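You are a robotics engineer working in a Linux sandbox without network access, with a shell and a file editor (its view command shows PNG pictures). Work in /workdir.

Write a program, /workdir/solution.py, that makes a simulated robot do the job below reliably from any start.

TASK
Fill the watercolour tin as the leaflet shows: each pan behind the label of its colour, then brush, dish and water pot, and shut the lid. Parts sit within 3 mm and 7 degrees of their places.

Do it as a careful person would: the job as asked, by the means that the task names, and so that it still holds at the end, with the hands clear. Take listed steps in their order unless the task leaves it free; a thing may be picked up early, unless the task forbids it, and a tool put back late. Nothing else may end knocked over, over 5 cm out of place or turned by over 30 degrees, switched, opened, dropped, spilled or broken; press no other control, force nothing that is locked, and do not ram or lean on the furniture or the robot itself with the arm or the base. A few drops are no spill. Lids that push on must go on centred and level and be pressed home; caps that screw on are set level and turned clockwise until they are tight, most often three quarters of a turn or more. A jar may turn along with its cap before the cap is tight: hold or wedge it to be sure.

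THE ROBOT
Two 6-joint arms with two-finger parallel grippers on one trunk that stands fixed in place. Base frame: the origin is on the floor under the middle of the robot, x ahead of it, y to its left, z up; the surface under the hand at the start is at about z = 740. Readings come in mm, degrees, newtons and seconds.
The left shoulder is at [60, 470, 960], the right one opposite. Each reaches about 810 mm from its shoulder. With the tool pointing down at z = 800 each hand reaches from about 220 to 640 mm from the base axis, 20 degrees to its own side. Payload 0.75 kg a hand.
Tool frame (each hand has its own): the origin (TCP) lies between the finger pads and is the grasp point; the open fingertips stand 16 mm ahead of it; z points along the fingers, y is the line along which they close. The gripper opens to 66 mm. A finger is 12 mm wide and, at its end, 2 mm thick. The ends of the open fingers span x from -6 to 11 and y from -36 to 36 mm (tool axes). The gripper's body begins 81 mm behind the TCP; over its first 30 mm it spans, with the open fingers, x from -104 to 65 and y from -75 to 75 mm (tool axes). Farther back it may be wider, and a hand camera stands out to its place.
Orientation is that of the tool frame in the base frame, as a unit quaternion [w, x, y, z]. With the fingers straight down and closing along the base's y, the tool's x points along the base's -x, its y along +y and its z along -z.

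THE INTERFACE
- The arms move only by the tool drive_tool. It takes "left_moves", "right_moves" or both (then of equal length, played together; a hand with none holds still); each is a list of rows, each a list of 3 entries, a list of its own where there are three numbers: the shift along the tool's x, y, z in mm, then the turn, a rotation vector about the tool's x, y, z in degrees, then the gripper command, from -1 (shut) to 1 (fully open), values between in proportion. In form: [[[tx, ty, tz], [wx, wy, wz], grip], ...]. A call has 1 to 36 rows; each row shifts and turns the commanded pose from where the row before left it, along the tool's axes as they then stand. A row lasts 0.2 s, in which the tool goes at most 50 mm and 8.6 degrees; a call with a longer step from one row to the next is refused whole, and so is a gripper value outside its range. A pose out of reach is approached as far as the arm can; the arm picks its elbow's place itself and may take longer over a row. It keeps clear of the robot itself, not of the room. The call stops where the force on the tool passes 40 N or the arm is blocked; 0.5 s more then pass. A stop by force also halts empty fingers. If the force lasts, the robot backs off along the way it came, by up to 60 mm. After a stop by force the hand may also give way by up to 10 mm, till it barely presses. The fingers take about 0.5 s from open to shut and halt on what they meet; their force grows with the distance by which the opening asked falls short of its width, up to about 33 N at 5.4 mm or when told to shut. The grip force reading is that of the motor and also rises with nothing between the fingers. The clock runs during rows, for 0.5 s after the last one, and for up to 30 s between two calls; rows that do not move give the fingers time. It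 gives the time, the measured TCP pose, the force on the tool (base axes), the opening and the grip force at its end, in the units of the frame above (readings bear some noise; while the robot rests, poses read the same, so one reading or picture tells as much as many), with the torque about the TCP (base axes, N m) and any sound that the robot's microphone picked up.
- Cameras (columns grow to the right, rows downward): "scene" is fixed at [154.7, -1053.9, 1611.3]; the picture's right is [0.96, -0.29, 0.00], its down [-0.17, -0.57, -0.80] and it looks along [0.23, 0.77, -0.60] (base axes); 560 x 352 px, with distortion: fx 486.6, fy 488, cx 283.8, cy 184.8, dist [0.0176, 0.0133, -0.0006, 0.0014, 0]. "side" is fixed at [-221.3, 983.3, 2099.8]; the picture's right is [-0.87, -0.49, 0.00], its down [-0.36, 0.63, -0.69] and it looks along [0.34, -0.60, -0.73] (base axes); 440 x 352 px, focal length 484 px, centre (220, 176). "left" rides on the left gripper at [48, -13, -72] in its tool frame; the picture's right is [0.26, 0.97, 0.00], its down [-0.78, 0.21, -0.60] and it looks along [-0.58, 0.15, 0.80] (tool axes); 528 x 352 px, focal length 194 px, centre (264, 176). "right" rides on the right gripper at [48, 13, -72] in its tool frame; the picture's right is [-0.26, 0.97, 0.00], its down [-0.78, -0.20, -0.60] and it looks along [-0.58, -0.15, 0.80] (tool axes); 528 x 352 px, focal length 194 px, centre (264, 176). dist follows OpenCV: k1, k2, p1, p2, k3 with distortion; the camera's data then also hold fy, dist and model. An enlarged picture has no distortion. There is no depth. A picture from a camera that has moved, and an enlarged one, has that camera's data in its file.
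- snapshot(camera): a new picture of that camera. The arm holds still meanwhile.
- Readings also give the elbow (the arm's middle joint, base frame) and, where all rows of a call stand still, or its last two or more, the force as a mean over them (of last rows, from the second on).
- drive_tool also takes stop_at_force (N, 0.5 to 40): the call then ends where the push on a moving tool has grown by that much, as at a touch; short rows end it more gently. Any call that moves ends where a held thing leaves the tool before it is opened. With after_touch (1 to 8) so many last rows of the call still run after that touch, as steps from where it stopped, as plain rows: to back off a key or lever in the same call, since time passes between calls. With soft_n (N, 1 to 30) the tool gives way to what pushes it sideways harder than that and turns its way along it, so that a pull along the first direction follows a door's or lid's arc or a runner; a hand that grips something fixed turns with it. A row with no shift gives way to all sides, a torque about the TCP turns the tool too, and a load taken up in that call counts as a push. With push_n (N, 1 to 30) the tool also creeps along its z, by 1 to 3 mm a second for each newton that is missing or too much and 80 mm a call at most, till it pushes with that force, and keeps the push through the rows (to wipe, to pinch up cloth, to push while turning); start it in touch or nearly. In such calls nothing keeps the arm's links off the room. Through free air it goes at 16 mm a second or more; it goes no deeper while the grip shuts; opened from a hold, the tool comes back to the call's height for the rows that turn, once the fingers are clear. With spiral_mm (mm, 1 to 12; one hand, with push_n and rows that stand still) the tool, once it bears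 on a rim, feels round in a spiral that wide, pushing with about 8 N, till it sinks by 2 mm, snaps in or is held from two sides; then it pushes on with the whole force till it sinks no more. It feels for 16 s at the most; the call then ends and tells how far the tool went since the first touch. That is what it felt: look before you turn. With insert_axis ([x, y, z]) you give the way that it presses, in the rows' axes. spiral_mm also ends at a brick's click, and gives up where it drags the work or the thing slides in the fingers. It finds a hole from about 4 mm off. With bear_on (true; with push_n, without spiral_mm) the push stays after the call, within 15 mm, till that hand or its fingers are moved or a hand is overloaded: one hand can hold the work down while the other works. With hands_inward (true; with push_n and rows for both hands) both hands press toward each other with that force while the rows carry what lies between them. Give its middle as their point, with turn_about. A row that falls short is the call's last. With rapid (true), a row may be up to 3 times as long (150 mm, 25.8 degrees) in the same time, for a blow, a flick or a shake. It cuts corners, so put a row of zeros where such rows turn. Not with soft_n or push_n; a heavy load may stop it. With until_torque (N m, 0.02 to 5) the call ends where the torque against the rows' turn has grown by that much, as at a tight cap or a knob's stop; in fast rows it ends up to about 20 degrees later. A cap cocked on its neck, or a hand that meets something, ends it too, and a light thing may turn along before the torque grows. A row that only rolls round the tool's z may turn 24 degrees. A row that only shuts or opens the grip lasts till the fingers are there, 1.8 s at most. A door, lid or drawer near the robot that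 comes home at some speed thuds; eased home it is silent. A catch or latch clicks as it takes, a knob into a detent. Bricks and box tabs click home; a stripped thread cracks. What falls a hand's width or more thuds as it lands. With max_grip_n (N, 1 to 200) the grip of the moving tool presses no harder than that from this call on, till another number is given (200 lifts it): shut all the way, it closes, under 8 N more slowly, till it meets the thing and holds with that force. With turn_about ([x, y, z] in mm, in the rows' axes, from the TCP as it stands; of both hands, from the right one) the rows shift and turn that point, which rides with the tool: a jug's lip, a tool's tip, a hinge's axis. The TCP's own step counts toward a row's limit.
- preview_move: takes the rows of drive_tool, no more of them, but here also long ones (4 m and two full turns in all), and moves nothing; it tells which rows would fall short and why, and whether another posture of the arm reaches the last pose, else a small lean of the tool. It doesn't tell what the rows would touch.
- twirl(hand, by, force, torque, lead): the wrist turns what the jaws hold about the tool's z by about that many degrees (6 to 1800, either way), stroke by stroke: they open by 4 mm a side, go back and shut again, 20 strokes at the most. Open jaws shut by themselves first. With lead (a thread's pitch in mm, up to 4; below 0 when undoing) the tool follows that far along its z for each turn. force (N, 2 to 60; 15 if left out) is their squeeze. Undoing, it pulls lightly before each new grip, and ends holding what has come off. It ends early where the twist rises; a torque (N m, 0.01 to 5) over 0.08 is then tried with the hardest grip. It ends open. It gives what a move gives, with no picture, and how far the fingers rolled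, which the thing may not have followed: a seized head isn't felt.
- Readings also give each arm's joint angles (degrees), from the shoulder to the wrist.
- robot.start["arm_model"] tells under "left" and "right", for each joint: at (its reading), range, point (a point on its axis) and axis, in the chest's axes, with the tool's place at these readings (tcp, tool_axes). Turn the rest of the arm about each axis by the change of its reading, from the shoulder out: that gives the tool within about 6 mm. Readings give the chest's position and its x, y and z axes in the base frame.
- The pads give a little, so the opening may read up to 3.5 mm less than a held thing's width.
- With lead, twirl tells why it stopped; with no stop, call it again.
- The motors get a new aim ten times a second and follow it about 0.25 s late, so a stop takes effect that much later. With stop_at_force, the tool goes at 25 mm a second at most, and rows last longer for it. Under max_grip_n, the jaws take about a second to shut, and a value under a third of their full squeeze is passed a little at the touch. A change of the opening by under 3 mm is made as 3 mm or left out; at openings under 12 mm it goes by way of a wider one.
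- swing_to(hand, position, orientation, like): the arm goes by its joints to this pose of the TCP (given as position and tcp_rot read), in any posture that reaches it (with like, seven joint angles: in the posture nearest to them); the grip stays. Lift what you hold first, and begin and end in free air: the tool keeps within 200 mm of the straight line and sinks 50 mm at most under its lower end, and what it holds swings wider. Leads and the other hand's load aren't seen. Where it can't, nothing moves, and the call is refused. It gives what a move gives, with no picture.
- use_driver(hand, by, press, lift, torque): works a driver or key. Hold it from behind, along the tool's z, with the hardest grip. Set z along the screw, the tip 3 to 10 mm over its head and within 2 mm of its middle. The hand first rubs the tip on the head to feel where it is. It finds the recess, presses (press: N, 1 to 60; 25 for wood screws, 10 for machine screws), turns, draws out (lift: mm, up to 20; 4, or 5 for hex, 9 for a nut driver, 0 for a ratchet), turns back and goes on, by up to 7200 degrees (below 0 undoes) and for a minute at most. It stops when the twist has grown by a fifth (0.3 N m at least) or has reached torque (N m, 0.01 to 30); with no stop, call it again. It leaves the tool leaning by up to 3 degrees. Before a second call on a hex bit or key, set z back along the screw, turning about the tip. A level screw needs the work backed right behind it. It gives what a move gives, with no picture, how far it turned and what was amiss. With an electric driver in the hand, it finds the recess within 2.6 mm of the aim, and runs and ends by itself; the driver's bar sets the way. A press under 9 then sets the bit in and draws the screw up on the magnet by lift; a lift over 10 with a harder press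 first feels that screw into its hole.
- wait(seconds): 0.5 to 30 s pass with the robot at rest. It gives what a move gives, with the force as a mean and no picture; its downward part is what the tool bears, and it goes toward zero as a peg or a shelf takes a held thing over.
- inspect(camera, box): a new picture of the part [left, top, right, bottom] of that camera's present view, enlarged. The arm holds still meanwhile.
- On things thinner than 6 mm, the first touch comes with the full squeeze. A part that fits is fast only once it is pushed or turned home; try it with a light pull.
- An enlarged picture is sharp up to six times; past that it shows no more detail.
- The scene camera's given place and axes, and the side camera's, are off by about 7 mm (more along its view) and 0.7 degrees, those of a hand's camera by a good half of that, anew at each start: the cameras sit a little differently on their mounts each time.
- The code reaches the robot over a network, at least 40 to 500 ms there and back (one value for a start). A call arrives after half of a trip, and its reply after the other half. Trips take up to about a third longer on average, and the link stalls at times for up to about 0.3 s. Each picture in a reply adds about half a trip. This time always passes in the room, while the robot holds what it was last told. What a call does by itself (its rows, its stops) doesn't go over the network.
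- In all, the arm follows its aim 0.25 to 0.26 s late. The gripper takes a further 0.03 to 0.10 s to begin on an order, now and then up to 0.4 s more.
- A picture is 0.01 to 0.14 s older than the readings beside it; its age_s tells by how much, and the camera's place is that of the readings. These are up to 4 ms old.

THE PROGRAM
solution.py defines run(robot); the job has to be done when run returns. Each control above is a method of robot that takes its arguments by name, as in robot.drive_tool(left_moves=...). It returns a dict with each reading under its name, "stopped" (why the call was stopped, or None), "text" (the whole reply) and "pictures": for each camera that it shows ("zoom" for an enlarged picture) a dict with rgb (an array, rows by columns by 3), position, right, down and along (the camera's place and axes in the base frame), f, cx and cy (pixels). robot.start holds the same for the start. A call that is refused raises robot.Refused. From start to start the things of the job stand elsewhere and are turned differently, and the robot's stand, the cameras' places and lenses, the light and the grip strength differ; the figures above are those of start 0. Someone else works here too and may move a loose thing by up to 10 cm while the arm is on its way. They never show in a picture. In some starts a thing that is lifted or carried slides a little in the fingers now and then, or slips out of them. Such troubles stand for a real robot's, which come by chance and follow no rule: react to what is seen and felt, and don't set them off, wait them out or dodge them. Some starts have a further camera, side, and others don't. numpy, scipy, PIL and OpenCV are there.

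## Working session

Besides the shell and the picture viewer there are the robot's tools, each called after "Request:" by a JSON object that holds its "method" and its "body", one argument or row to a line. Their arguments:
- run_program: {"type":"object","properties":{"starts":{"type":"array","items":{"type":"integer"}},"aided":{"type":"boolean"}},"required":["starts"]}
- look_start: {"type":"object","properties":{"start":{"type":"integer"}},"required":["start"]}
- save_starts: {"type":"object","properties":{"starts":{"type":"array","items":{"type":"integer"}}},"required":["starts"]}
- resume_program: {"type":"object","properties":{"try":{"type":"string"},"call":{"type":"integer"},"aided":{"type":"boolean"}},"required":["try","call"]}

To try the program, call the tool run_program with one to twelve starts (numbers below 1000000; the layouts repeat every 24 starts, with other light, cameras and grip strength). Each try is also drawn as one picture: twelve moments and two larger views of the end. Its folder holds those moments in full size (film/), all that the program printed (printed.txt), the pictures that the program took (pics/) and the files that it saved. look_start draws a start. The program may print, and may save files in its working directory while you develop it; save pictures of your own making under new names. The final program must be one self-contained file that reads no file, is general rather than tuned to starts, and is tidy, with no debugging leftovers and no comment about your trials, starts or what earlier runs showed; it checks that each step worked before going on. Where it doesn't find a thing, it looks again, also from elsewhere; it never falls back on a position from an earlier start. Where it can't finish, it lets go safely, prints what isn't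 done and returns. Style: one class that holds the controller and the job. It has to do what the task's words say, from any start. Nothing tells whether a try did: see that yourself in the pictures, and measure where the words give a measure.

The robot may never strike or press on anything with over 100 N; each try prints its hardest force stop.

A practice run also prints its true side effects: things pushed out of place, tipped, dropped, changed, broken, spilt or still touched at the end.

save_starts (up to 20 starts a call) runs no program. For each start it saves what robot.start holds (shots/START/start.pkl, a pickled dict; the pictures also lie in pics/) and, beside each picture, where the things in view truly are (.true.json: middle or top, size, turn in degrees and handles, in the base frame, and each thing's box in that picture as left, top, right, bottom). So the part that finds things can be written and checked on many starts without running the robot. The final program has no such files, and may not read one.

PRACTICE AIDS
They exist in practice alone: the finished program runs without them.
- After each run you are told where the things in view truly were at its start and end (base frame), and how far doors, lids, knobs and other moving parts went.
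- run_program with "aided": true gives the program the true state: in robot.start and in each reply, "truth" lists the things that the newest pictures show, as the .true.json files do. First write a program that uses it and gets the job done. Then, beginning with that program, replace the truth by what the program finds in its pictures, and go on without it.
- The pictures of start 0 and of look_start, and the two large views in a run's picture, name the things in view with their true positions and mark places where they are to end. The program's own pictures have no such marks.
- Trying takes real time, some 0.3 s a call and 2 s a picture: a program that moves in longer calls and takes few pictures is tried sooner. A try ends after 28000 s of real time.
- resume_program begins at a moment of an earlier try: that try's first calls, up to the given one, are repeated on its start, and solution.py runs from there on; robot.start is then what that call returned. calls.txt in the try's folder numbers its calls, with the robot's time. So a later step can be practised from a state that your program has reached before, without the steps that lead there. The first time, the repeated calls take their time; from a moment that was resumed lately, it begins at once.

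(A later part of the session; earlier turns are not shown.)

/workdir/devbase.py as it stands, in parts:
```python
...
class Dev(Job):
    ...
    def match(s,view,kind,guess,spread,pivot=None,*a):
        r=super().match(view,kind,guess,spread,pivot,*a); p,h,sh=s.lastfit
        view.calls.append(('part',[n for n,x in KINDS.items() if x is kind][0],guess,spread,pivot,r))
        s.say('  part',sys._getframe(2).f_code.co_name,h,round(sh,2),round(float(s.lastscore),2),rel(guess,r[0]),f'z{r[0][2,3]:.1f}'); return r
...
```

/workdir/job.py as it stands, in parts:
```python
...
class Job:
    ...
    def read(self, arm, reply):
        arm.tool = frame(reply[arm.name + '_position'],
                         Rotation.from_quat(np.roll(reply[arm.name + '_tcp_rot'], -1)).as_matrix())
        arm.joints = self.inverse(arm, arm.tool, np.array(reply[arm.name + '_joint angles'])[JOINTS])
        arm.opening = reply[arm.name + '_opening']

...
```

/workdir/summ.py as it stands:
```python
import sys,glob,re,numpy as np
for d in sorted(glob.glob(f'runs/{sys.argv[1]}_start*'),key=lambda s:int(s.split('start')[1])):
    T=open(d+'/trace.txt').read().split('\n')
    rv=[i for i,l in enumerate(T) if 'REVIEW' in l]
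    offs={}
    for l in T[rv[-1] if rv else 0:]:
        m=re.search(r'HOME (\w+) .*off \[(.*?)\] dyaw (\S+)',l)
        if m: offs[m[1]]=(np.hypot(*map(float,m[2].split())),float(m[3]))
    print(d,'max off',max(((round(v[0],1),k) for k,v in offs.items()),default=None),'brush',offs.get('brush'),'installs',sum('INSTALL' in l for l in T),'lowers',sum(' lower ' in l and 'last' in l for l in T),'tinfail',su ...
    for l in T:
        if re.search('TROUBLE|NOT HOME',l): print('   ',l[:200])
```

Request:
{"method": "run_program", "body": {
  "starts": [192,193,194,195,196,197,198,199,200,201,202,203],
  "aided": true
}}

```text
start 192: the program ran to its end; ended at 948 s after 604 calls; force stops 0; side effects: none; picture: runs/053_start192/film.png
truly, at the start (base frame, mm): watercolour tin middle [475.0, 2.0, 747.0], turned -72.0 degrees; teal refill pan middle [318.0, 314.0, 756.0], turned -94.0 degrees; red refill pan middle [312.0, 230.0, 756.0], turned -94.0 degrees; white refill pan middle [379.0, 310.0, 756.0], turned -94.0 degrees; yellow refill pan middle [374.0, 226.0, 756.0], turned -94.0 degrees; brown refill pan middle [441.0, 306.0, 756.0], turned -94.0 degrees; pink refill pan middle [436.0, 222.0, 756.0], turned -94.0 degrees; blue refill pan middle [521.0, 308.0, 756.0], turned -160.0 degrees; orange refill pan middle [498.0, 218.0, 756.0], turned -94.0 degrees; green refill pan middle [334.0, -222.0, 756.0], turned -96.0 degrees; purple refill pan middle [320.0, -294.0, 756.0], turned -7.0 degrees; travel brush middle [515.0, -279.0, 760.0], turned -5.0 degrees; small blue dish middle [421.0, -231.0, 756.0], turned -96.0 degrees; little water pot middle [413.0, -299.0, 758.0], turned 73.0 degrees; pan board middle [408.0, 266.0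, 744.0], turned -94.0 degrees; brush board middle [422.0, -274.0, 749.0], turned -96.0 degrees
truly, at the end (base frame, mm): watercolour tin middle [480.0, 1.0, 747.0], turned -72.0 degrees; teal refill pan middle [463.0, 49.0, 751.0], turned -72.0 degrees; red refill pan middle [436.0, -13.0, 751.0], turned -72.0 degrees; white refill pan middle [510.0, -96.0, 751.0], turned -72.0 degrees; yellow refill pan middle [405.0, 83.0, 751.0], turned -72.0 degrees; brown refill pan middle [495.0, -47.0, 751.0], turned -72.0 degrees; pink refill pan middle [452.0, -61.0, 751.0], turned -72.0 degrees; blue refill pan middle [447.0, 97.0, 751.0], turned 108.0 degrees; orange refill pan middle [421.0, 35.0, 751.0], turned -72.0 degrees; green refill pan middle [479.0, 0.0, 751.0], turned -72.0 degrees; purple refill pan middle [467.0, -110.0, 751.0], turned -72.0 degrees; travel brush middle [511.0, 73.0, 753.0], turned 18.0 degrees; small blue dish middle [543.0, -22.0, 751.0], turned -72.0 degrees; little water pot middle [560.0, -76.0, 753.0], turned 61.0 degrees; folded yellow t-shirt middle [431.0, 561.0, 792.0], turned -90.0 degrees; folded yellow t-shirt middle [437.0, 555.0, 771.0], turned -89.0 degrees
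truly, parts that move: watercolour tin lid turns from 0 (shut) to 135 (open) degrees: 135 at the start, -0 to 135 on the way, -0 at the end
Done.
real 654s cpu 89s

start 193: the program ran to its end; ended at 954 s after 638 calls; force stops 0; side effects: none; picture: runs/053_start193/film.png
truly, at the start (base frame, mm): watercolour tin middle [413.0, -17.0, 747.0], turned -86.0 degrees; teal refill pan middle [290.0, 318.0, 756.0], turned -88.0 degrees; red refill pan middle [282.0, 216.0, 756.0], turned -62.0 degrees; white refill pan middle [352.0, 320.0, 756.0], turned -88.0 degrees; yellow refill pan middle [355.0, 236.0, 756.0], turned -88.0 degrees; brown refill pan middle [414.0, 322.0, 756.0], turned -88.0 degrees; pink refill pan middle [417.0, 238.0, 756.0], turned -88.0 degrees; blue refill pan middle [476.0, 324.0, 756.0], turned -88.0 degrees; orange refill pan middle [479.0, 240.0, 756.0], turned -88.0 degrees; green refill pan middle [305.0, -217.0, 756.0], turned -92.0 degrees; purple refill pan middle [304.0, -314.0, 756.0], turned 69.0 degrees; travel brush middle [490.0, -260.0, 760.0], turned -1.0 degrees; small blue dish middle [393.0, -220.0, 756.0], turned -92.0 degrees; little water pot middle [397.0, -318.0, 758.0], turned 117.0 degrees; pan board middle [385.0, 279.0, 744.0], turned -88.0 degrees; brush board middle [397.0, -262.0, 749.0], turned -92.0 degrees
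truly, at the end (base frame, mm): watercolour tin middle [418.0, -16.0, 747.0], turned -86.0 degrees; teal refill pan middle [412.0, 34.0, 751.0], turned -86.0 degrees; red refill pan middle [371.0, -20.0, 751.0], turned -86.0 degrees; white refill pan middle [424.0, -117.0, 751.0], turned -86.0 degrees; yellow refill pan middle [364.0, 81.0, 751.0], turned -85.0 degrees; brown refill pan middle [420.0, -67.0, 751.0], turned -86.0 degrees; pink refill pan middle [375.0, -71.0, 751.0], turned -86.0 degrees; blue refill pan middle [409.0, 84.0, 751.0], turned -85.0 degrees; orange refill pan middle [368.0, 30.0, 751.0], turned -86.0 degrees; green refill pan middle [417.0, -16.0, 751.0], turned -86.0 degrees; purple refill pan middle [379.0, -121.0, 751.0], turned 94.0 degrees; travel brush middle [465.0, 48.0, 753.0], turned 5.0 degrees; small blue dish middle [473.0, -54.0, 751.0], turned -86.0 degrees; little water pot middle [478.0, -111.0, 753.0], turned 92.0 degrees; folded yellow t-shirt middle [381.0, 561.0, 792.0], turned -90.0 degrees; folded yellow t-shirt middle [387.0, 555.0, 771.0], turned -89.0 degrees
truly, parts that move: watercolour tin lid turns from 0 (shut) to 135 (open) degrees: 135 at the start, -0 to 135 on the way, -0 at the end
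blue: it does not go into its slot
Done.
real 646s cpu 91s

start 194: the program ran to its end; ended at 773 s after 540 calls; force stops 0; side effects: none; picture: runs/053_start194/film.png
truly, at the start (base frame, mm): watercolour tin middle [435.0, 37.0, 747.0], turned -86.0 degrees; teal refill pan middle [351.0, 364.0, 756.0], turned -89.0 degrees; red refill pan middle [352.0, 280.0, 756.0], turned -89.0 degrees; white refill pan middle [413.0, 365.0, 756.0], turned -89.0 degrees; yellow refill pan middle [414.0, 281.0, 756.0], turned -89.0 degrees; brown refill pan middle [475.0, 366.0, 756.0], turned -89.0 degrees; pink refill pan middle [476.0, 282.0, 756.0], turned -89.0 degrees; blue refill pan middle [537.0, 367.0, 756.0], turned -89.0 degrees; orange refill pan middle [538.0, 283.0, 756.0], turned -89.0 degrees; green refill pan middle [308.0, -180.0, 756.0], turned 43.0 degrees; purple refill pan middle [328.0, -274.0, 756.0], turned -70.0 degrees; travel brush middle [497.0, -202.0, 760.0], turned 11.0 degrees; small blue dish middle [409.0, -167.0, 756.0], turned -86.0 degrees; little water pot middle [409.0, -265.0, 758.0], turned -80.0 degrees; pan board middle [444.0, 323.0, 744.0], turned -89.0 degrees; brush board middle [407.0, -223.0, 749.0], turned -80.0 degrees
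truly, at the end (base frame, mm): watercolour tin middle [438.0, 37.0, 747.0], turned -85.0 degrees; teal refill pan middle [432.0, 87.0, 751.0], turned -85.0 degrees; red refill pan middle [392.0, 33.0, 751.0], turned -86.0 degrees; white refill pan middle [444.0, -64.0, 751.0], turned -86.0 degrees; yellow refill pan middle [384.0, 134.0, 751.0], turned -85.0 degrees; brown refill pan middle [440.0, -14.0, 751.0], turned -85.0 degrees; pink refill pan middle [396.0, -18.0, 751.0], turned -86.0 degrees; blue refill pan middle [429.0, 138.0, 751.0], turned -85.0 degrees; orange refill pan middle [388.0, 83.0, 751.0], turned 95.0 degrees; green refill pan middle [437.0, 36.0, 751.0], turned 95.0 degrees; purple refill pan middle [399.0, -68.0, 751.0], turned -86.0 degrees; travel brush middle [485.0, 102.0, 753.0], turned 5.0 degrees; small blue dish middle [493.0, -1.0, 751.0], turned -86.0 degrees; little water pot middle [498.0, -57.0, 753.0], turned -105.0 degrees; folded yellow t-shirt middle [431.0, 611.0, 792.0], turned -90.0 degrees; folded yellow t-shirt middle [437.0, 605.0, 771.0], turned -89.0 degrees
truly, parts that move: watercolour tin lid turns from 0 (shut) to 135 (open) degrees: 135 at the start, -0 to 135 on the way, -0 at the end
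Done.
real 552s cpu 80s

start 195: the program ran to its end; ended at 831 s after 538 calls; force stops 0; side effects: none; picture: runs/053_start195/film.png
truly, at the start (base frame, mm): watercolour tin middle [425.0, -3.0, 747.0], turned -100.0 degrees; teal refill pan middle [393.0, 298.0, 756.0], turned -87.0 degrees; red refill pan middle [398.0, 214.0, 756.0], turned -87.0 degrees; white refill pan middle [446.0, 299.0, 756.0], turned 98.0 degrees; yellow refill pan middle [460.0, 218.0, 756.0], turned -87.0 degrees; brown refill pan middle [517.0, 305.0, 756.0], turned -87.0 degrees; pink refill pan middle [522.0, 221.0, 756.0], turned -87.0 degrees; blue refill pan middle [579.0, 309.0, 756.0], turned -87.0 degrees; orange refill pan middle [580.0, 242.0, 756.0], turned 10.0 degrees; green refill pan middle [373.0, -216.0, 756.0], turned -93.0 degrees; purple refill pan middle [369.0, -300.0, 756.0], turned -93.0 degrees; travel brush middle [557.0, -262.0, 760.0], turned -2.0 degrees; small blue dish middle [471.0, -208.0, 756.0], turned 155.0 degrees; little water pot middle [457.0, -304.0, 758.0], turned -93.0 degrees; brush board middle [464.0, -262.0, 749.0], turned -93.0 degrees; watercolour tin lid middle [569.0, -29.0, 802.0], turned to 135.0 degrees (shut 0.0, open 135.0)
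truly, at the end (base frame, mm): watercolour tin middle [426.0, -3.0, 747.0], turned -100.0 degrees; teal refill pan middle [434.0, 47.0, 751.0], turned -100.0 degrees; red refill pan middle [381.0, 5.0, 751.0], turned -100.0 degrees; white refill pan middle [407.0, -102.0, 751.0], turned 80.0 degrees; yellow refill pan middle [399.0, 105.0, 751.0], turned -100.0 degrees; brown refill pan middle [416.0, -52.0, 751.0], turned -100.0 degrees; pink refill pan middle [371.0, -45.0, 751.0], turned -101.0 degrees; blue refill pan middle [443.0, 97.0, 751.0], turned -100.0 degrees; orange refill pan middle [390.0, 55.0, 751.0], turned 80.0 degrees; green refill pan middle [425.0, -3.0, 751.0], turned -100.0 degrees; purple refill pan middle [363.0, -94.0, 751.0], turned -100.0 degrees; travel brush middle [488.0, 47.0, 753.0], turned 170.0 degrees; small blue dish middle [470.0, -53.0, 751.0], turned 80.0 degrees; little water pot middle [459.0, -110.0, 753.0], turned -129.0 degrees; folded yellow t-shirt middle [431.0, 561.0, 792.0], turned -90.0 degrees; folded yellow t-shirt middle [437.0, 555.0, 771.0], turned -89.0 degrees
truly, parts that move: watercolour tin lid turns from 0 (shut) to 135 (open) degrees: 135 at the start, -0 to 135 on the way, -0 at the end
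Done.
real 572s cpu 80s

start 196: the program ran to its end; ended at 920 s after 578 calls; force stops 0; side effects: none; picture: runs/053_start196/film.png
truly, at the start (base frame, mm): watercolour tin middle [435.0, -159.0, 747.0], turned -88.0 degrees; teal refill pan middle [317.0, 168.0, 756.0], turned -55.0 degrees; red refill pan middle [312.0, 84.0, 756.0], turned -103.0 degrees; white refill pan middle [392.0, 152.0, 756.0], turned -103.0 degrees; yellow refill pan middle [373.0, 70.0, 756.0], turned -103.0 degrees; brown refill pan middle [452.0, 137.0, 756.0], turned -103.0 degrees; pink refill pan middle [433.0, 56.0, 756.0], turned -103.0 degrees; blue refill pan middle [527.0, 131.0, 756.0], turned -53.0 degrees; orange refill pan middle [493.0, 42.0, 756.0], turned -103.0 degrees; green refill pan middle [391.0, -366.0, 756.0], turned -93.0 degrees; purple refill pan middle [386.0, -449.0, 756.0], turned -93.0 degrees; travel brush middle [574.0, -412.0, 760.0], turned -2.0 degrees; small blue dish middle [479.0, -370.0, 756.0], turned -93.0 degrees; little water pot middle [461.0, -438.0, 758.0], turned -100.0 degrees; brush board middle [481.0, -412.0, 749.0], turned -93.0 degrees; watercolour tin lid middle [581.0, -153.0, 802.0], turned to 135.0 degrees (shut 0.0, open 135.0)
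truly, at the end (base frame, mm): watercolour tin middle [438.0, -157.0, 747.0], turned -88.0 degrees; teal refill pan middle [434.0, -106.0, 751.0], turned 92.0 degrees; red refill pan middle [392.0, -158.0, 751.0], turned -88.0 degrees; white refill pan middle [440.0, -258.0, 751.0], turned -88.0 degrees; yellow refill pan middle [388.0, -57.0, 751.0], turned -88.0 degrees; brown refill pan middle [438.0, -208.0, 751.0], turned -88.0 degrees; pink refill pan middle [394.0, -210.0, 751.0], turned -88.0 degrees; blue refill pan middle [432.0, -56.0, 751.0], turned -88.0 degrees; orange refill pan middle [389.0, -108.0, 751.0], turned -88.0 degrees; green refill pan middle [436.0, -157.0, 751.0], turned -88.0 degrees; purple refill pan middle [396.0, -259.0, 751.0], turned -88.0 degrees; travel brush middle [487.0, -97.0, 753.0], turned 2.0 degrees; small blue dish middle [492.0, -197.0, 751.0], turned 92.0 degrees; little water pot middle [417.0, -311.0, 755.0], turned -120.0 degrees; folded yellow t-shirt middle [431.0, 411.0, 792.0], turned -90.0 degrees; folded yellow t-shirt middle [437.0, 405.0, 771.0], turned -89.0 degrees
truly, parts that move: watercolour tin lid turns from 0 (shut) to 135 (open) degrees: 135 at the start, -0 to 135 on the way, -0 at the end
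teal: the left arm was stopped: stopped in row 7 (left hand): the held thing left the tool; the commanded pose is now the measured one
pot: the right arm was stopped: stopped in row 8 (right hand): the held thing left the tool; the commanded pose is now the measured one
Done.
real 609s cpu 94s

start 197: the program ran to its end; ended at 1032 s after 599 calls; force stops 0; side effects: none; picture: runs/053_start197/film.png
truly, at the start (base frame, mm): watercolour tin middle [496.0, -10.0, 747.0], turned -85.0 degrees; teal refill pan middle [314.0, 281.0, 756.0], turned -77.0 degrees; red refill pan middle [334.0, 200.0, 756.0], turned -77.0 degrees; white refill pan middle [365.0, 312.0, 756.0], turned 3.0 degrees; yellow refill pan middle [394.0, 214.0, 756.0], turned -77.0 degrees; brown refill pan middle [435.0, 310.0, 756.0], turned -77.0 degrees; pink refill pan middle [454.0, 228.0, 756.0], turned -77.0 degrees; blue refill pan middle [495.0, 325.0, 756.0], turned -77.0 degrees; orange refill pan middle [515.0, 243.0, 756.0], turned -77.0 degrees; green refill pan middle [354.0, -222.0, 756.0], turned -176.0 degrees; purple refill pan middle [371.0, -321.0, 756.0], turned -90.0 degrees; travel brush middle [557.0, -273.0, 760.0], turned 1.0 degrees; small blue dish middle [459.0, -237.0, 756.0], turned -90.0 degrees; little water pot middle [459.0, -321.0, 758.0], turned -90.0 degrees; brush board middle [464.0, -279.0, 749.0], turned -90.0 degrees; pan board middle [414.0, 262.0, 744.0], turned -77.0 degrees
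truly, at the end (base frame, mm): watercolour tin middle [497.0, -11.0, 747.0], turned -85.0 degrees; teal refill pan middle [492.0, 39.0, 751.0], turned -85.0 degrees; red refill pan middle [451.0, -15.0, 751.0], turned -85.0 degrees; white refill pan middle [505.0, -112.0, 751.0], turned -85.0 degrees; yellow refill pan middle [442.0, 86.0, 751.0], turned -85.0 degrees; brown refill pan middle [500.0, -61.0, 751.0], turned -85.0 degrees; pink refill pan middle [456.0, -65.0, 751.0], turned -85.0 degrees; blue refill pan middle [487.0, 90.0, 751.0], turned -85.0 degrees; orange refill pan middle [446.0, 35.0, 751.0], turned -85.0 degrees; green refill pan middle [496.0, -11.0, 751.0], turned -85.0 degrees; purple refill pan middle [460.0, -116.0, 751.0], turned -85.0 degrees; travel brush middle [544.0, 53.0, 753.0], turned 5.0 degrees; small blue dish middle [552.0, -49.0, 751.0], turned -85.0 degrees; little water pot middle [558.0, -104.0, 753.0], turned -114.0 degrees; folded yellow t-shirt middle [431.0, 561.0, 792.0], turned -90.0 degrees; folded yellow t-shirt middle [437.0, 555.0, 771.0], turned -89.0 degrees
truly, parts that move: watercolour tin lid turns from 0 (shut) to 135 (open) degrees: 135 at the start, -0 to 135 on the way, -0 at the end
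Done.
real 664s cpu 90s

start 198: the program ran to its end; ended at 956 s after 633 calls; force stops 0; side effects: none; picture: runs/053_start198/film.png
truly, at the start (base frame, mm): watercolour tin middle [485.0, 0.0, 747.0], turned -105.0 degrees; teal refill pan middle [318.0, 314.0, 756.0], turned -90.0 degrees; red refill pan middle [318.0, 230.0, 756.0], turned -90.0 degrees; white refill pan middle [380.0, 314.0, 756.0], turned -90.0 degrees; yellow refill pan middle [380.0, 230.0, 756.0], turned -90.0 degrees; brown refill pan middle [442.0, 314.0, 756.0], turned -90.0 degrees; pink refill pan middle [442.0, 230.0, 756.0], turned -90.0 degrees; blue refill pan middle [504.0, 314.0, 756.0], turned -90.0 degrees; orange refill pan middle [500.0, 214.0, 756.0], turned 132.0 degrees; green refill pan middle [351.0, -229.0, 756.0], turned -87.0 degrees; purple refill pan middle [356.0, -312.0, 756.0], turned -87.0 degrees; travel brush middle [538.0, -254.0, 760.0], turned 5.0 degrees; small blue dish middle [456.0, -240.0, 756.0], turned 157.0 degrees; little water pot middle [444.0, -307.0, 758.0], turned -87.0 degrees; pan board middle [411.0, 272.0, 744.0], turned -90.0 degrees; brush board middle [446.0, -265.0, 749.0], turned -87.0 degrees
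truly, at the end (base frame, mm): watercolour tin middle [492.0, 1.0, 747.0], turned -106.0 degrees; teal refill pan middle [504.0, 49.0, 751.0], turned -106.0 degrees; red refill pan middle [447.0, 13.0, 751.0], turned -106.0 degrees; white refill pan middle [463.0, -96.0, 751.0], turned -106.0 degrees; yellow refill pan middle [474.0, 110.0, 751.0], turned -106.0 degrees; brown refill pan middle [477.0, -48.0, 751.0], turned -106.0 degrees; pink refill pan middle [434.0, -35.0, 751.0], turned -105.0 degrees; blue refill pan middle [517.0, 99.0, 751.0], turned -106.0 degrees; orange refill pan middle [461.0, 61.0, 751.0], turned 74.0 degrees; green refill pan middle [491.0, 1.0, 751.0], turned -106.0 degrees; purple refill pan middle [420.0, -84.0, 751.0], turned -106.0 degrees; travel brush middle [557.0, 44.0, 753.0], turned -16.0 degrees; small blue dish middle [531.0, -54.0, 751.0], turned -106.0 degrees; little water pot middle [515.0, -108.0, 753.0], turned -131.0 degrees; folded yellow t-shirt middle [431.0, 561.0, 792.0], turned -90.0 degrees; folded yellow t-shirt middle [437.0, 555.0, 771.0], turned -89.0 degrees
truly, parts that move: watercolour tin lid turns from 0 (shut) to 135 (open) degrees: 135 at the start, -0 to 135 on the way, -0 at the end
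brown: it is not where it was
Done.
real 637s cpu 95s

start 199: the program ran to its end; ended at 1156 s after 594 calls; force stops 0; side effects: none; picture: runs/053_start199/film.png
truly, at the start (base frame, mm): watercolour tin middle [480.0, -5.0, 747.0], turned -95.0 degrees; teal refill pan middle [432.0, 316.0, 756.0], turned -97.0 degrees; red refill pan middle [422.0, 233.0, 756.0], turned -97.0 degrees; white refill pan middle [493.0, 309.0, 756.0], turned -97.0 degrees; yellow refill pan middle [484.0, 226.0, 756.0], turned -97.0 degrees; brown refill pan middle [555.0, 302.0, 756.0], turned -97.0 degrees; pink refill pan middle [545.0, 218.0, 756.0], turned -97.0 degrees; blue refill pan middle [621.0, 277.0, 756.0], turned -59.0 degrees; orange refill pan middle [607.0, 211.0, 756.0], turned -97.0 degrees; green refill pan middle [457.0, -209.0, 756.0], turned 41.0 degrees; purple refill pan middle [451.0, -322.0, 756.0], turned 175.0 degrees; travel brush middle [627.0, -272.0, 760.0], turned -3.0 degrees; small blue dish middle [532.0, -228.0, 756.0], turned -94.0 degrees; little water pot middle [526.0, -312.0, 758.0], turned -94.0 degrees; brush board middle [534.0, -271.0, 749.0], turned -94.0 degrees; watercolour tin lid middle [626.0, -17.0, 802.0], turned to 135.0 degrees (shut 0.0, open 135.0)
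truly, at the end (base frame, mm): watercolour tin middle [482.0, -5.0, 747.0], turned -95.0 degrees; teal refill pan middle [485.0, 45.0, 751.0], turned -95.0 degrees; red refill pan middle [435.0, -1.0, 751.0], turned -95.0 degrees; white refill pan middle [471.0, -106.0, 751.0], turned -95.0 degrees; yellow refill pan middle [444.0, 99.0, 751.0], turned -95.0 degrees; brown refill pan middle [476.0, -55.0, 751.0], turned -95.0 degrees; pink refill pan middle [431.0, -52.0, 751.0], turned -95.0 degrees; blue refill pan middle [489.0, 96.0, 751.0], turned -95.0 degrees; orange refill pan middle [440.0, 48.0, 751.0], turned -95.0 degrees; green refill pan middle [480.0, -5.0, 751.0], turned 86.0 degrees; purple refill pan middle [427.0, -102.0, 751.0], turned -95.0 degrees; travel brush middle [538.0, 51.0, 753.0], turned 175.0 degrees; small blue dish middle [530.0, -51.0, 751.0], turned -95.0 degrees; little water pot middle [526.0, -108.0, 753.0], turned -129.0 degrees; folded yellow t-shirt middle [481.0, 561.0, 792.0], turned -90.0 degrees; folded yellow t-shirt middle [487.0, 555.0, 771.0], turned -89.0 degrees
truly, parts that move: watercolour tin lid turns from 0 (shut) to 135 (open) degrees: 135 at the start, 0 to 135 on the way, -0 at the end
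Done.
real 678s cpu 88s

start 200: the program ran to its end; ended at 914 s after 577 calls; force stops 0; side effects: none; picture: runs/053_start200/film.png
truly, at the start (base frame, mm): watercolour tin middle [446.0, -154.0, 747.0], turned -84.0 degrees; teal refill pan middle [329.0, 164.0, 756.0], turned -85.0 degrees; red refill pan middle [337.0, 80.0, 756.0], turned -85.0 degrees; white refill pan middle [391.0, 170.0, 756.0], turned -85.0 degrees; yellow refill pan middle [399.0, 86.0, 756.0], turned -85.0 degrees; brown refill pan middle [456.0, 190.0, 756.0], turned 27.0 degrees; pink refill pan middle [461.0, 92.0, 756.0], turned -85.0 degrees; blue refill pan middle [514.0, 182.0, 756.0], turned -85.0 degrees; orange refill pan middle [522.0, 98.0, 756.0], turned -85.0 degrees; green refill pan middle [330.0, -382.0, 756.0], turned -85.0 degrees; purple refill pan middle [338.0, -465.0, 756.0], turned -85.0 degrees; travel brush middle [519.0, -401.0, 760.0], turned 6.0 degrees; small blue dish middle [435.0, -387.0, 756.0], turned 141.0 degrees; little water pot middle [438.0, -468.0, 758.0], turned 139.0 degrees; brush board middle [427.0, -415.0, 749.0], turned -85.0 degrees; watercolour tin lid middle [591.0, -138.0, 802.0], turned to 135.0 degrees (shut 0.0, open 135.0)
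truly, at the end (base frame, mm): watercolour tin middle [448.0, -154.0, 747.0], turned -84.0 degrees; teal refill pan middle [441.0, -103.0, 751.0], turned -84.0 degrees; red refill pan middle [403.0, -159.0, 751.0], turned -84.0 degrees; white refill pan middle [458.0, -255.0, 751.0], turned 96.0 degrees; yellow refill pan middle [391.0, -59.0, 751.0], turned -84.0 degrees; brown refill pan middle [453.0, -205.0, 751.0], turned -84.0 degrees; pink refill pan middle [408.0, -209.0, 751.0], turned -84.0 degrees; blue refill pan middle [436.0, -54.0, 751.0], turned -84.0 degrees; orange refill pan middle [397.0, -108.0, 751.0], turned -84.0 degrees; green refill pan middle [447.0, -154.0, 751.0], turned -84.0 degrees; purple refill pan middle [414.0, -260.0, 751.0], turned 96.0 degrees; travel brush middle [494.0, -88.0, 753.0], turned -174.0 degrees; small blue dish middle [505.0, -190.0, 751.0], turned -84.0 degrees; little water pot middle [511.0, -247.0, 753.0], turned 146.0 degrees; folded yellow t-shirt middle [431.0, 411.0, 792.0], turned -90.0 degrees; folded yellow t-shirt middle [437.0, 405.0, 771.0], turned -89.0 degrees
truly, parts that move: watercolour tin lid turns from 0 (shut) to 135 (open) degrees: 135 at the start, 0 to 135 on the way, -0 at the end
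brown: it is not where it was
Done.
real 613s cpu 88s

start 201: the program ran to its end; ended at 856 s after 522 calls; force stops 0; side effects: none; picture: runs/053_start201/film.png
truly, at the start (base frame, mm): watercolour tin middle [416.0, -58.0, 747.0], turned -94.0 degrees; teal refill pan middle [371.0, 243.0, 756.0], turned -80.0 degrees; red refill pan middle [387.0, 160.0, 756.0], turned -80.0 degrees; white refill pan middle [432.0, 254.0, 756.0], turned -80.0 degrees; yellow refill pan middle [443.0, 187.0, 756.0], turned 122.0 degrees; brown refill pan middle [493.0, 265.0, 756.0], turned -80.0 degrees; pink refill pan middle [509.0, 182.0, 756.0], turned -80.0 degrees; blue refill pan middle [554.0, 276.0, 756.0], turned -80.0 degrees; orange refill pan middle [570.0, 194.0, 756.0], turned -80.0 degrees; green refill pan middle [379.0, -289.0, 756.0], turned -86.0 degrees; purple refill pan middle [385.0, -373.0, 756.0], turned -86.0 degrees; travel brush middle [567.0, -313.0, 760.0], turned 5.0 degrees; small blue dish middle [461.0, -263.0, 756.0], turned -57.0 degrees; little water pot middle [484.0, -367.0, 758.0], turned 144.0 degrees; brush board middle [474.0, -325.0, 749.0], turned -86.0 degrees; watercolour tin lid middle [561.0, -67.0, 802.0], turned to 135.0 degrees (shut 0.0, open 135.0)
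truly, at the end (base frame, mm): watercolour tin middle [418.0, -59.0, 747.0], turned -93.0 degrees; teal refill pan middle [419.0, -9.0, 751.0], turned -93.0 degrees; red refill pan middle [372.0, -56.0, 751.0], turned -94.0 degrees; white refill pan middle [411.0, -160.0, 751.0], turned -93.0 degrees; yellow refill pan middle [378.0, 45.0, 751.0], turned 87.0 degrees; brown refill pan middle [414.0, -109.0, 751.0], turned -94.0 degrees; pink refill pan middle [369.0, -107.0, 751.0], turned -93.0 degrees; blue refill pan middle [422.0, 42.0, 751.0], turned -94.0 degrees; orange refill pan middle [375.0, -5.0, 751.0], turned -93.0 degrees; green refill pan middle [417.0, -59.0, 751.0], turned -93.0 degrees; purple refill pan middle [366.0, -157.0, 751.0], turned -94.0 degrees; travel brush middle [474.0, -3.0, 753.0], turned -3.0 degrees; small blue dish middle [468.0, -104.0, 751.0], turned 87.0 degrees; little water pot middle [464.0, -161.0, 753.0], turned 142.0 degrees; folded yellow t-shirt middle [431.0, 511.0, 792.0], turned -90.0 degrees; folded yellow t-shirt middle [437.0, 505.0, 771.0], turned -89.0 degrees
truly, parts that move: watercolour tin lid turns from 0 (shut) to 135 (open) degrees: 135 at the start, -0 to 135 on the way, -0 at the end
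Done.
real 584s cpu 79s

start 202: the program ran to its end; ended at 1044 s after 672 calls; force stops 0; side effects: none; picture: runs/053_start202/film.png
truly, at the start (base frame, mm): watercolour tin middle [507.0, -8.0, 747.0], turned -86.0 degrees; teal refill pan middle [383.0, 297.0, 756.0], turned -89.0 degrees; red refill pan middle [384.0, 213.0, 756.0], turned -89.0 degrees; white refill pan middle [445.0, 298.0, 756.0], turned -89.0 degrees; yellow refill pan middle [436.0, 214.0, 756.0], turned -58.0 degrees; brown refill pan middle [507.0, 299.0, 756.0], turned -89.0 degrees; pink refill pan middle [508.0, 215.0, 756.0], turned -89.0 degrees; blue refill pan middle [569.0, 300.0, 756.0], turned -89.0 degrees; orange refill pan middle [570.0, 216.0, 756.0], turned -89.0 degrees; green refill pan middle [375.0, -213.0, 756.0], turned -93.0 degrees; purple refill pan middle [370.0, -297.0, 756.0], turned -93.0 degrees; travel brush middle [559.0, -261.0, 760.0], turned -2.0 degrees; small blue dish middle [456.0, -201.0, 756.0], turned -135.0 degrees; little water pot middle [458.0, -303.0, 758.0], turned -93.0 degrees; pan board middle [476.0, 257.0, 744.0], turned -89.0 degrees; brush board middle [466.0, -261.0, 749.0], turned -93.0 degrees
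truly, at the end (base frame, mm): watercolour tin middle [511.0, -7.0, 747.0], turned -86.0 degrees; teal refill pan middle [505.0, 43.0, 751.0], turned -86.0 degrees; red refill pan middle [465.0, -11.0, 751.0], turned -86.0 degrees; white refill pan middle [516.0, -109.0, 751.0], turned -86.0 degrees; yellow refill pan middle [457.0, 90.0, 751.0], turned -86.0 degrees; brown refill pan middle [513.0, -57.0, 751.0], turned -86.0 degrees; pink refill pan middle [468.0, -61.0, 751.0], turned -86.0 degrees; blue refill pan middle [502.0, 94.0, 751.0], turned -86.0 degrees; orange refill pan middle [461.0, 40.0, 751.0], turned -86.0 degrees; green refill pan middle [509.0, -7.0, 751.0], turned -86.0 degrees; purple refill pan middle [472.0, -112.0, 751.0], turned -86.0 degrees; travel brush middle [558.0, 57.0, 753.0], turned 4.0 degrees; small blue dish middle [566.0, -45.0, 751.0], turned -86.0 degrees; little water pot middle [570.0, -101.0, 753.0], turned -118.0 degrees; folded yellow t-shirt middle [481.0, 561.0, 792.0], turned -90.0 degrees; folded yellow t-shirt middle [487.0, 555.0, 771.0], turned -89.0 degrees
truly, parts that move: watercolour tin lid turns from 0 (shut) to 135 (open) degrees: 135 at the start, -0 to 135 on the way, -0 at the end
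pink: it is not where it was
Done.
real 692s cpu 105s

start 203: the program ran to its end; ended at 1057 s after 561 calls; force stops 0; side effects: none; picture: runs/053_start203/film.png
truly, at the start (base frame, mm): watercolour tin middle [412.0, -51.0, 747.0], turned -83.0 degrees; teal refill pan middle [355.0, 267.0, 756.0], turned 52.0 degrees; red refill pan middle [363.0, 198.0, 756.0], turned -95.0 degrees; white refill pan middle [433.0, 276.0, 756.0], turned -95.0 degrees; yellow refill pan middle [425.0, 192.0, 756.0], turned -95.0 degrees; brown refill pan middle [494.0, 270.0, 756.0], turned -95.0 degrees; pink refill pan middle [476.0, 174.0, 756.0], turned 84.0 degrees; blue refill pan middle [556.0, 264.0, 756.0], turned -95.0 degrees; orange refill pan middle [566.0, 168.0, 756.0], turned -63.0 degrees; green refill pan middle [334.0, -280.0, 756.0], turned -85.0 degrees; purple refill pan middle [342.0, -363.0, 756.0], turned -85.0 degrees; travel brush middle [523.0, -299.0, 760.0], turned 6.0 degrees; small blue dish middle [422.0, -272.0, 756.0], turned -85.0 degrees; little water pot middle [442.0, -366.0, 758.0], turned -108.0 degrees; pan board middle [459.0, 231.0, 744.0], turned -95.0 degrees; watercolour tin lid middle [557.0, -33.0, 802.0], turned to 135.0 degrees (shut 0.0, open 135.0)
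truly, at the end (base frame, mm): watercolour tin middle [410.0, -53.0, 747.0], turned -83.0 degrees; teal refill pan middle [403.0, -3.0, 751.0], turned -83.0 degrees; red refill pan middle [365.0, -59.0, 751.0], turned -83.0 degrees; white refill pan middle [421.0, -154.0, 751.0], turned -83.0 degrees; yellow refill pan middle [352.0, 42.0, 751.0], turned -82.0 degrees; brown refill pan middle [415.0, -103.0, 751.0], turned -83.0 degrees; pink refill pan middle [370.0, -109.0, 751.0], turned 97.0 degrees; blue refill pan middle [396.0, 47.0, 751.0], turned -83.0 degrees; orange refill pan middle [358.0, -9.0, 751.0], turned -83.0 degrees; green refill pan middle [409.0, -52.0, 751.0], turned -83.0 degrees; purple refill pan middle [377.0, -159.0, 751.0], turned -83.0 degrees; travel brush middle [454.0, 12.0, 753.0], turned 7.0 degrees; small blue dish middle [468.0, -87.0, 751.0], turned -83.0 degrees; little water pot middle [475.0, -145.0, 753.0], turned -131.0 degrees; folded yellow t-shirt middle [431.0, 511.0, 792.0], turned -90.0 degrees; folded yellow t-shirt middle [437.0, 505.0, 771.0], turned -89.0 degrees
truly, parts that move: watercolour tin lid turns from 0 (shut) to 135 (open) degrees: 135 at the start, -0 to 135 on the way, -0 at the end
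Done.
real 638s cpu 82s
```

```bash
cd /workdir; python3 summ.py 053 | cut -c1-200; grep -B12 -A10 'TROUBLE.*left the tool' runs/053_start196/trace.txt | cut -c1-220; grep 'pot' runs/053_start196/trace.txt | grep -v scan | cut -c1-200
```

```text
runs/053_start192 max off (np.float64(1.3), 'pot') brush (np.float64(1.2041594578792294), 0.0) installs 19 lowers 32 tinfail 1
runs/053_start193 max off (np.float64(1.8), 'teal') brush (np.float64(0.7071067811865476), 1.0) installs 17 lowers 37 tinfail 0
    [122 v34 191s] TROUBLE it does not go into its slot 26.8
runs/053_start194 max off (np.float64(1.6), 'yellow') brush (np.float64(0.9219544457292886), 0.0) installs 17 lowers 30 tinfail 0
runs/053_start195 max off (np.float64(1.6), 'brush') brush (np.float64(1.6031219541881399), 0.0) installs 16 lowers 29 tinfail 0
runs/053_start196 max off (np.float64(95.0), 'pot') brush (np.float64(1.9313207915827966), 0.0) installs 19 lowers 31 tinfail 0
    [98 v34 188s] TROUBLE the left arm was stopped: stopped in row 7 (left hand): the held thing left the tool; the commanded pose is now the measured one 0.0
    [108 v37 208s]  NOT HOME teal False TRUE [340.0, 38.0, 756.0] tilt 0 off [-149.3  -86.3] dyaw 12.0 tin [435.0, -159.0] -88.0
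    [521 v150 820s] TROUBLE the right arm was stopped: stopped in row 8 (right hand): the held thing left the tool; the commanded pose is now the measured one 0.0
runs/053_start197 max off (np.float64(2.2), 'pot') brush (np.float64(0.7211102550927978), 0.0) installs 19 lowers 32 tinfail 0
runs/053_start198 max off (np.float64(2.1), 'purple') brush (np.float64(0.6324555320336759), 0.0) installs 21 lowers 33 tinfail 0
    [176 v55 286s] TROUBLE it is not where it was 40.0
runs/053_start199 max off (np.float64(2.1), 'pot') brush (np.float64(0.7071067811865475), 0.0) installs 19 lowers 33 tinfail 0
runs/053_start200 max off (np.float64(1.9), 'purple') brush (np.float64(1.063014581273465), 0.0) installs 19 lowers 31 tinfail 0
    [150 v48 252s] TROUBLE it is not where it was 39.7
runs/053_start201 max off (np.float64(1.7), 'brush') brush (np.float64(1.697056274847714), 0.0) installs 16 lowers 29 tinfail 0
runs/053_start202 max off (np.float64(1.9), 'pot') brush (np.float64(0.6403124237432849), 0.0) installs 22 lowers 36 tinfail 1
    [385 v114 594s] TROUBLE it is not where it was 39.8
runs/053_start203 max off (np.float64(2.1), 'dish') brush (np.float64(0.9219544457292888), 0.0) installs 16 lowers 32 tinfail 0
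[87 v31 165s]  HOME blue [ 0.5 -0.3 -0.1] [ 0.  -0.   0.3] TRUE [429.0, -58.0, 751.0] tilt 0 off [ 0.7 -0.7] dyaw 1.0 tin [435.0, -159.0] -88.0
[87 v31 165s] INSTALL teal
[87 v31 165s]  plan 0 240 None None 0.6s
[87 v31 165s]  plan 55 39.9 ('left', 0, 0) 40.00000000000001 0.6s
[90 v32 175s]   part confirm 128 1.0 0.4 [ 0.7 -0.7  2.2] [-0.   0.  -0.8] z763.2
[91 v32 178s]   ease take z770.7 [ 0.1 -0.7 -0.2] [0.9, -1.6, -0.7] 
[92 v33 178s]   part confirm 128 1.0 0.4 [0.1 0.1 0.2] [-0.  0. -0.] z763.4
[93 v33 181s]   ease take z755.9 [-1.  -0.7  0.4] [-2.8, 3.2, -1.6] 
[94 v33 182s]   lower 0.4 last 0 
[97 v34 185s]   part see_hold 98 0.77 0.36 [-0.  -0.1  0.1] [ 0.  0. -0.] z793.1
[97 v34 185s]   part see_hold 98 0.77 0.36 [-0.  -0.1  0.1] [ 0.  0. -0.] z793.1
[97 v34 185s]   part see_hold 127 0.99 0.36 [ 0.1 -0.2  0.2] [0.1 0.1 0. ] z793.2
[98 v34 188s] TROUBLE the left arm was stopped: stopped in row 7 (left hand): the held thing left the tool; the commanded pose is now the measured one 0.0
[101 v34 192s] INSTALL teal
[104 v35 201s]   tin see_slot OK 306 0.97 0.36 [-0.5  0.5  0. ] [-0.1 -0.  -0.1] z749.4 tilt0.2
[104 v35 201s]   seat teal 72 0.56 margin -0.091 False
[106 v36 204s]   tin see_slot OK 312 0.97 0.35 [-0.  -0.2  0.1] [ 0.  -0.   0.1] z749.5 tilt0.2
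[106 v36 204s]   seat teal 67 0.52 margin -0.086 False
[108 v37 208s]   tin see_slot OK 322 0.96 0.36 [ 0.1  0.3 -0. ] [ 0.1 -0.1 -0. ] z749.3 tilt0.3
[108 v37 208s]   seat teal 58 0.45 margin -0.063 False
[108 v37 208s]  NOT HOME teal False TRUE [340.0, 38.0, 756.0] tilt 0 off [-149.3  -86.3] dyaw 12.0 tin [435.0, -159.0] -88.0
[110 v38 211s] scan green:397,-369,87/10 brown:457,129,78/3 white:396,145,78/2 yellow:376,64,78/11 orange:496,37,78/10 red:318,78,78/10 pink:435,50,78/7 purple:391,-454,87/8 brush:581,-416,-93/6 dish:485,-374,87/3 pot:46
[112 v39 217s] scan teal:342,32,105/7 green:397,-369,87/10 brown:457,129,78/3 white:392,143,75/2 yellow:375,65,78/11 orange:495,37,78/10 red:313,78,75/8 pink:435,51,78/7 purple:391,-454,87/8 brush:581,-416,-93/6 dish:485
--
[510 v146 799s]   LETGO calls 3 rose 36.1 at [0.1 0.7 2.5] tilt 1
[511 v147 799s]   tin see_slot OK 244 0.95 0.32 [-0.3  0.2 -0.1] [ 0.3 -0.  -0.2] z749.8 tilt0.4
[511 v147 799s]   seat dish 96 1.0 margin 0.045 [0.1 0.4 0. ] [ 0.1  0.1 -0. ]
[511 v147 799s]  HOME dish [0.1 0.4 0. ] [ 0.1  0.1 -0. ] TRUE [492.0, -197.0, 751.0] tilt 0 off [-0.2  0.8] dyaw 0.0 tin [438.0, -157.0] -88.0
[511 v147 799s] INSTALL pot
[511 v147 799s]  plan 0 0.8 ('right', 0, 180) 44 0.2s
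[513 v148 806s]   part confirm 96 1.0 0.4 [0.  0.2 2.7] [-0. -0. -0.] z768.7
[514 v148 810s]   ease take z775.7 [-1.1 -0.4 -1.1] [-5.6, 0.3, -0.8] 
[515 v149 810s]   part confirm 94 0.98 0.4 [-0.3  0.3  0.4] [-0. -0. -0.] z769.2
[516 v149 813s]   ease take z761.2 [ 1.  -0.8 -0.6] [0.3, -0.6, -1.7] 
[517 v149 814s]   lower -0.6 last 0 
[520 v150 817s]   part see_hold 80 0.83 0.36 [-0.1 -0.   0. ] [ 0. -0.  0.] z796.8
[521 v150 820s] TROUBLE the right arm was stopped: stopped in row 8 (right hand): the held thing left the tool; the commanded pose is now the measured one 0.0
[524 v150 824s] INSTALL pot
[526 v151 828s]   tin see_slot OK 271 0.95 0.33 [-0.   0.7 -0.1] [-0.2 -0.1 -0.1] z750.1 tilt0.3
[526 v151 828s]   seat pot 84 0.88 margin 0.060 [ 1.2 -0.2 -1.3] [ 0.1 -0.1 -0.1]
[526 v151 828s]  HOME pot [ 1.2 -0.2 -1.3] [ 0.1 -0.1 -0.1] TRUE [417.0, -311.0, 755.0] tilt 26 off [ 54.  -78.2] dyaw -32.0 tin [438.0, -157.0] -88.0
[526 v151 828s] REVIEW
[527 v152 828s]   tin see_slot OK 245 0.95 0.35 [ 0.1 -0.1 -0. ] [ 0.  0. -0.] z750.1 tilt0.3
[527 v152 828s]   seat white 102 0.92 margin 0.003 [-0.4  0.1  0.2] [-0.1  0.  -0.2]
[529 v153 832s]   tin see_slot OK 263 0.96 0.37 [ 0.2 -0.2  0.3] [-0.1 -0.   0. ] z750.4 tilt0.3
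[529 v153 832s]   seat white 128 1.0 margin 0.022 [-0.4  0.3  0.3] [ 0.   0.  -0.2]
[529 v153 832s]  HOME white [-0.4  0.3  0.3] [ 0.   0.  -0.2] TRUE [440.0, -258.0, 751.0] tilt 0 off [-0.8  0.3] dyaw 0.0 tin [438.0, -157.0] -88.0
[511 v147 799s] INSTALL pot
[524 v150 824s] INSTALL pot
[526 v151 828s]   seat pot 84 0.88 margin 0.060 [ 1.2 -0.2 -1.3] [ 0.1 -0.1 -0.1]
[526 v151 828s]  HOME pot [ 1.2 -0.2 -1.3] [ 0.1 -0.1 -0.1] TRUE [417.0, -311.0, 755.0] tilt 26 off [ 54.  -78.2] dyaw -32.0 tin [438.0, -157.0] -88.0
[533 v156 835s]   seat pot 44 0.61 margin -0.026 False
[535 v157 840s]   seat pot 71 0.74 margin 0.049 [ 0.8 -0.6 -1.1] [-0.   0.   0.1]
[535 v157 840s]  HOME pot [ 0.8 -0.6 -1.1] [-0.   0.   0.1] TRUE [417.0, -311.0, 755.0] tilt 26 off [ 54.  -78.2] dyaw -32.0 tin [438.0, -157.0] -88.0
```

```bash
cd /workdir; cat > slides5.py <<'EOF'
import glob,re,numpy as np
n=0
for d in sorted(glob.glob('runs/0[345]*_start*')):
    r=int(d[5:8])
    if r<36 or r in(43,46,47,50,51,52): continue
    try: T=open(d+'/trace.txt').read().split('\n')
    except: continue
    if sum('INSTALL' in l for l in T)<10: continue
    n+=1; out=[]; name=''; groups={}; k=0
    for l in T:
        if 'INSTALL' in l: name=l.split()[-1]; k=0
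        m=re.match(r'\[(\d+) .*part see_hold (\d+) ([\d.]+) [-\d.]+ \[(.*?)\] \[(.*?)\]',l)
        if m:
            c=int(m[1])
            if c not in groups: groups[c]=(name,k,[]); k+=1
            groups[c][2].append((float(m[3]),np.array(m[4].split(),float),np.array(m[5].split(),float)))
        if 'left the tool' in l: out.append(name+':OUT')
    for c,(name,k,g) in groups.items():
        b=max(range(len(g)),key=lambda i:g[i][0]-[0,.1,.15,.15][min(i,3)])
        if g[b][0]>.6 and (np.linalg.norm(g[b][1])>2.2 or np.linalg.norm(g[b][2])>4): out.append(f'{name}#{k}{g[b][1]}{g[b][2][1]:.0f}')
    if out: print(d[5:],' '.join(out))
print(n)
EOF
python3 slides5.py | cut -c1-250
```

```text
038_start48 dish#0[-0.5 -0.  -3.3]0 dish#1[-0.4 -0.  -3.6]-0
038_start49 white#2[-0.1 -0.  -3.6]1 brush#0[-1.4  0.1  2.5]1 dish#1[-0.1  4.7  0.5]-0
038_start50 white#2[-0.1 -0.1 -3.7]-0 yellow#0[ 0.5 -0.1 -3.1]0 brush#0[-0.1  0.   2.5]-0
038_start51 yellow#1[ 0. -0. -3.]1
038_start55 dish#1[ 0.   7.  -1.6]0
038_start60 brush#0[-0.2  0.1  2.2]2
041_start67 dish#0[ 0.   5.  -2.4]-0 dish#1[ 0.   4.9 -2.8]-0 dish#2[-0.  -0.6 -3. ]-0
042_start72 teal#1[-2.  -0.2 -0.7]-5
042_start73 green#0[-0.5 -0.1 -6.2]1 orange#1[ 0.3 -0.  -3.4]1 orange#2[ 0.3 -0.  -3.3]2 orange#3[ 0.5 -0.  -2.3]1 orange#4[ 0.5 -0.  -2.3]0 pink#0[-0.6 -0.1 -4.5]-2
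042_start74 green#1[-1.3 -0.2 -0.1]-4 white#1[ 1.3  0.  -2.4]3 purple#0[ 2.4 -0.2  0.2]4 purple#2[-1.6 -0.1 -0.3]-4
042_start75 teal#2[ 0.8 -0.  -2.9]5
042_start77 orange#1[ 0.1 -0.1 -3.3]1 orange#2[ 0.1 -0.1 -3.4]0 pink#1[ 0.2 -0.  -2.8]1 brush#0[-2.1  0.   1.3]-0
042_start78 pink#0[-0.3 -0.1 -3.6]-1 brush#2[0.3 0.1 2.5]-0
042_start79 brush#0[-0.  -0.3  2.4]0 brush#0[2.3 0.1 0.5]2
042_start80 purple#1[-1.4  0.1 -3. ]-4
042_start81 brown#0[ 2.   0.  -2.3]1 white#0[ 1.   0.1 -2.5]-2 orange#1[-0.1 -0.1 -3.3]-2 orange#2[-0.1 -0.1 -3.3]-2 orange#3[-0.  -0.1 -3.2]-0 orange#4[-0.1 -0.1 -3.3]-0 pink#0[ 0.9  0.1 -2.3]-2
042_start82 white#1[ 2.4 -0.2  0.3]-2
042_start89 pink#1[ 0.2 -0.1 -2.8]2
044_start108 dish#2[-0.  -2.3 -0.3]-0
044_start109 dish#1[-0.1  2.1  0.8]0
044_start112 blue#2[-0.3 -0.  -3.5]0 brush#0[-0.   0.1  2.5]-0
044_start115 brown#1[ 1.4 -0.  -1.7]2 brown#1[ 0.  -0.1 -2.4]-1 white#2[-0.1 -0.1 -2.3]1
044_start120 brown#1[ 0.1 -0.1 -3.7]2 orange#1[-0.  0. -3.]-1
045_start125 brush#0[-1.6  0.1  2.1]0
045_start126 blue#1[-0.2 -0.1 -2.4]0 white#1[ 0.7 -0.  -3. ]0
045_start127 pink#0[ 1.  -0.1  2.4]0 dish#0[-0.  -2.3  0.3]-0
045_start137 blue#2[ 0.6 -0.2  0.3]-4
045_start139 brush#0[-1.2  0.1  2.2]1
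048_start146 green#1[ 1.1 -0.  -3.3]4
048_start147 dish#1[-0.   0.  -3.1]-0
048_start149 brown#1[-0.1 -0.  -3.3]1 dish#1[-0.9 -0.1 -4.1]-3
048_start150 pink#1[-0.3 -0.1 -0.4]4
048_start151 green#1[-0.1 -0.1 -2.9]2 brown#1[ 0.1 -0.  -3.6]-0 pink#1[ 0.5 -0.1 -2.6]0 purple#1[ 0.2  0.1 -2.8]2 white#1[ 1.9 -0.1 -2.7]-2 brush#0[-1.5  0.2  1.7]0
048_start152 teal#3[ 0.2  0.  -3.5]-1
048_start153 white#0[ 0.5 -0.1 -2.6]1 dish#1[-0.   2.5 -3.2]-0
048_start155 teal#3[-0.2  0.1 -3.4]0 green#2[-0.1 -0.  -3.1]-0 brush#0[0.2 0.1 2.3]2
048_start156 brush#0[0.5 0.1 3.1]1
048_start157 teal#1[ 0.8 -0.1 -2.4]-2 orange#2[-0.1 -0.1 -2.3]-1
049_start133 white#1[ 0.2  0.  -2.3]-0
053_start192 green#1[ 0.1 -0.1 -3.4]0 brown#1[ 0.  -0.1 -3.4]2 white#0[ 0.  -0.1 -2.9]-0 dish#1[ 0. -0. -4.]-0
053_start193 blue#0[ 1.2 -0.2  5.5]3
053_start194 brown#2[ 0.3 -0.1 -2.9]0
053_start195 white#1[ 0.  -0.1 -2.2]1
053_start196 teal:OUT pot:OUT red#1[ 0.3 -0.1 -2.8]-0
053_start197 brush#0[-1.9  0.1  2. ]1
053_start199 dish#0[-0.1 -2.6  0.4]0
053_start201 blue#2[ 0.8 -0.1  0.7]-4
053_start203 blue#0[-1.2 -0.1 -2.4]3 teal#2[ 0.2  0.1 -5. ]1 teal#3[ 0.1  0.1 -4.9]0 teal#4[ 0.2  0.1 -4.9]0 teal#5[ 0.2  0.1 -4.8]-0 green#1[-1.1  0.1 -2.8]-2
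79
```

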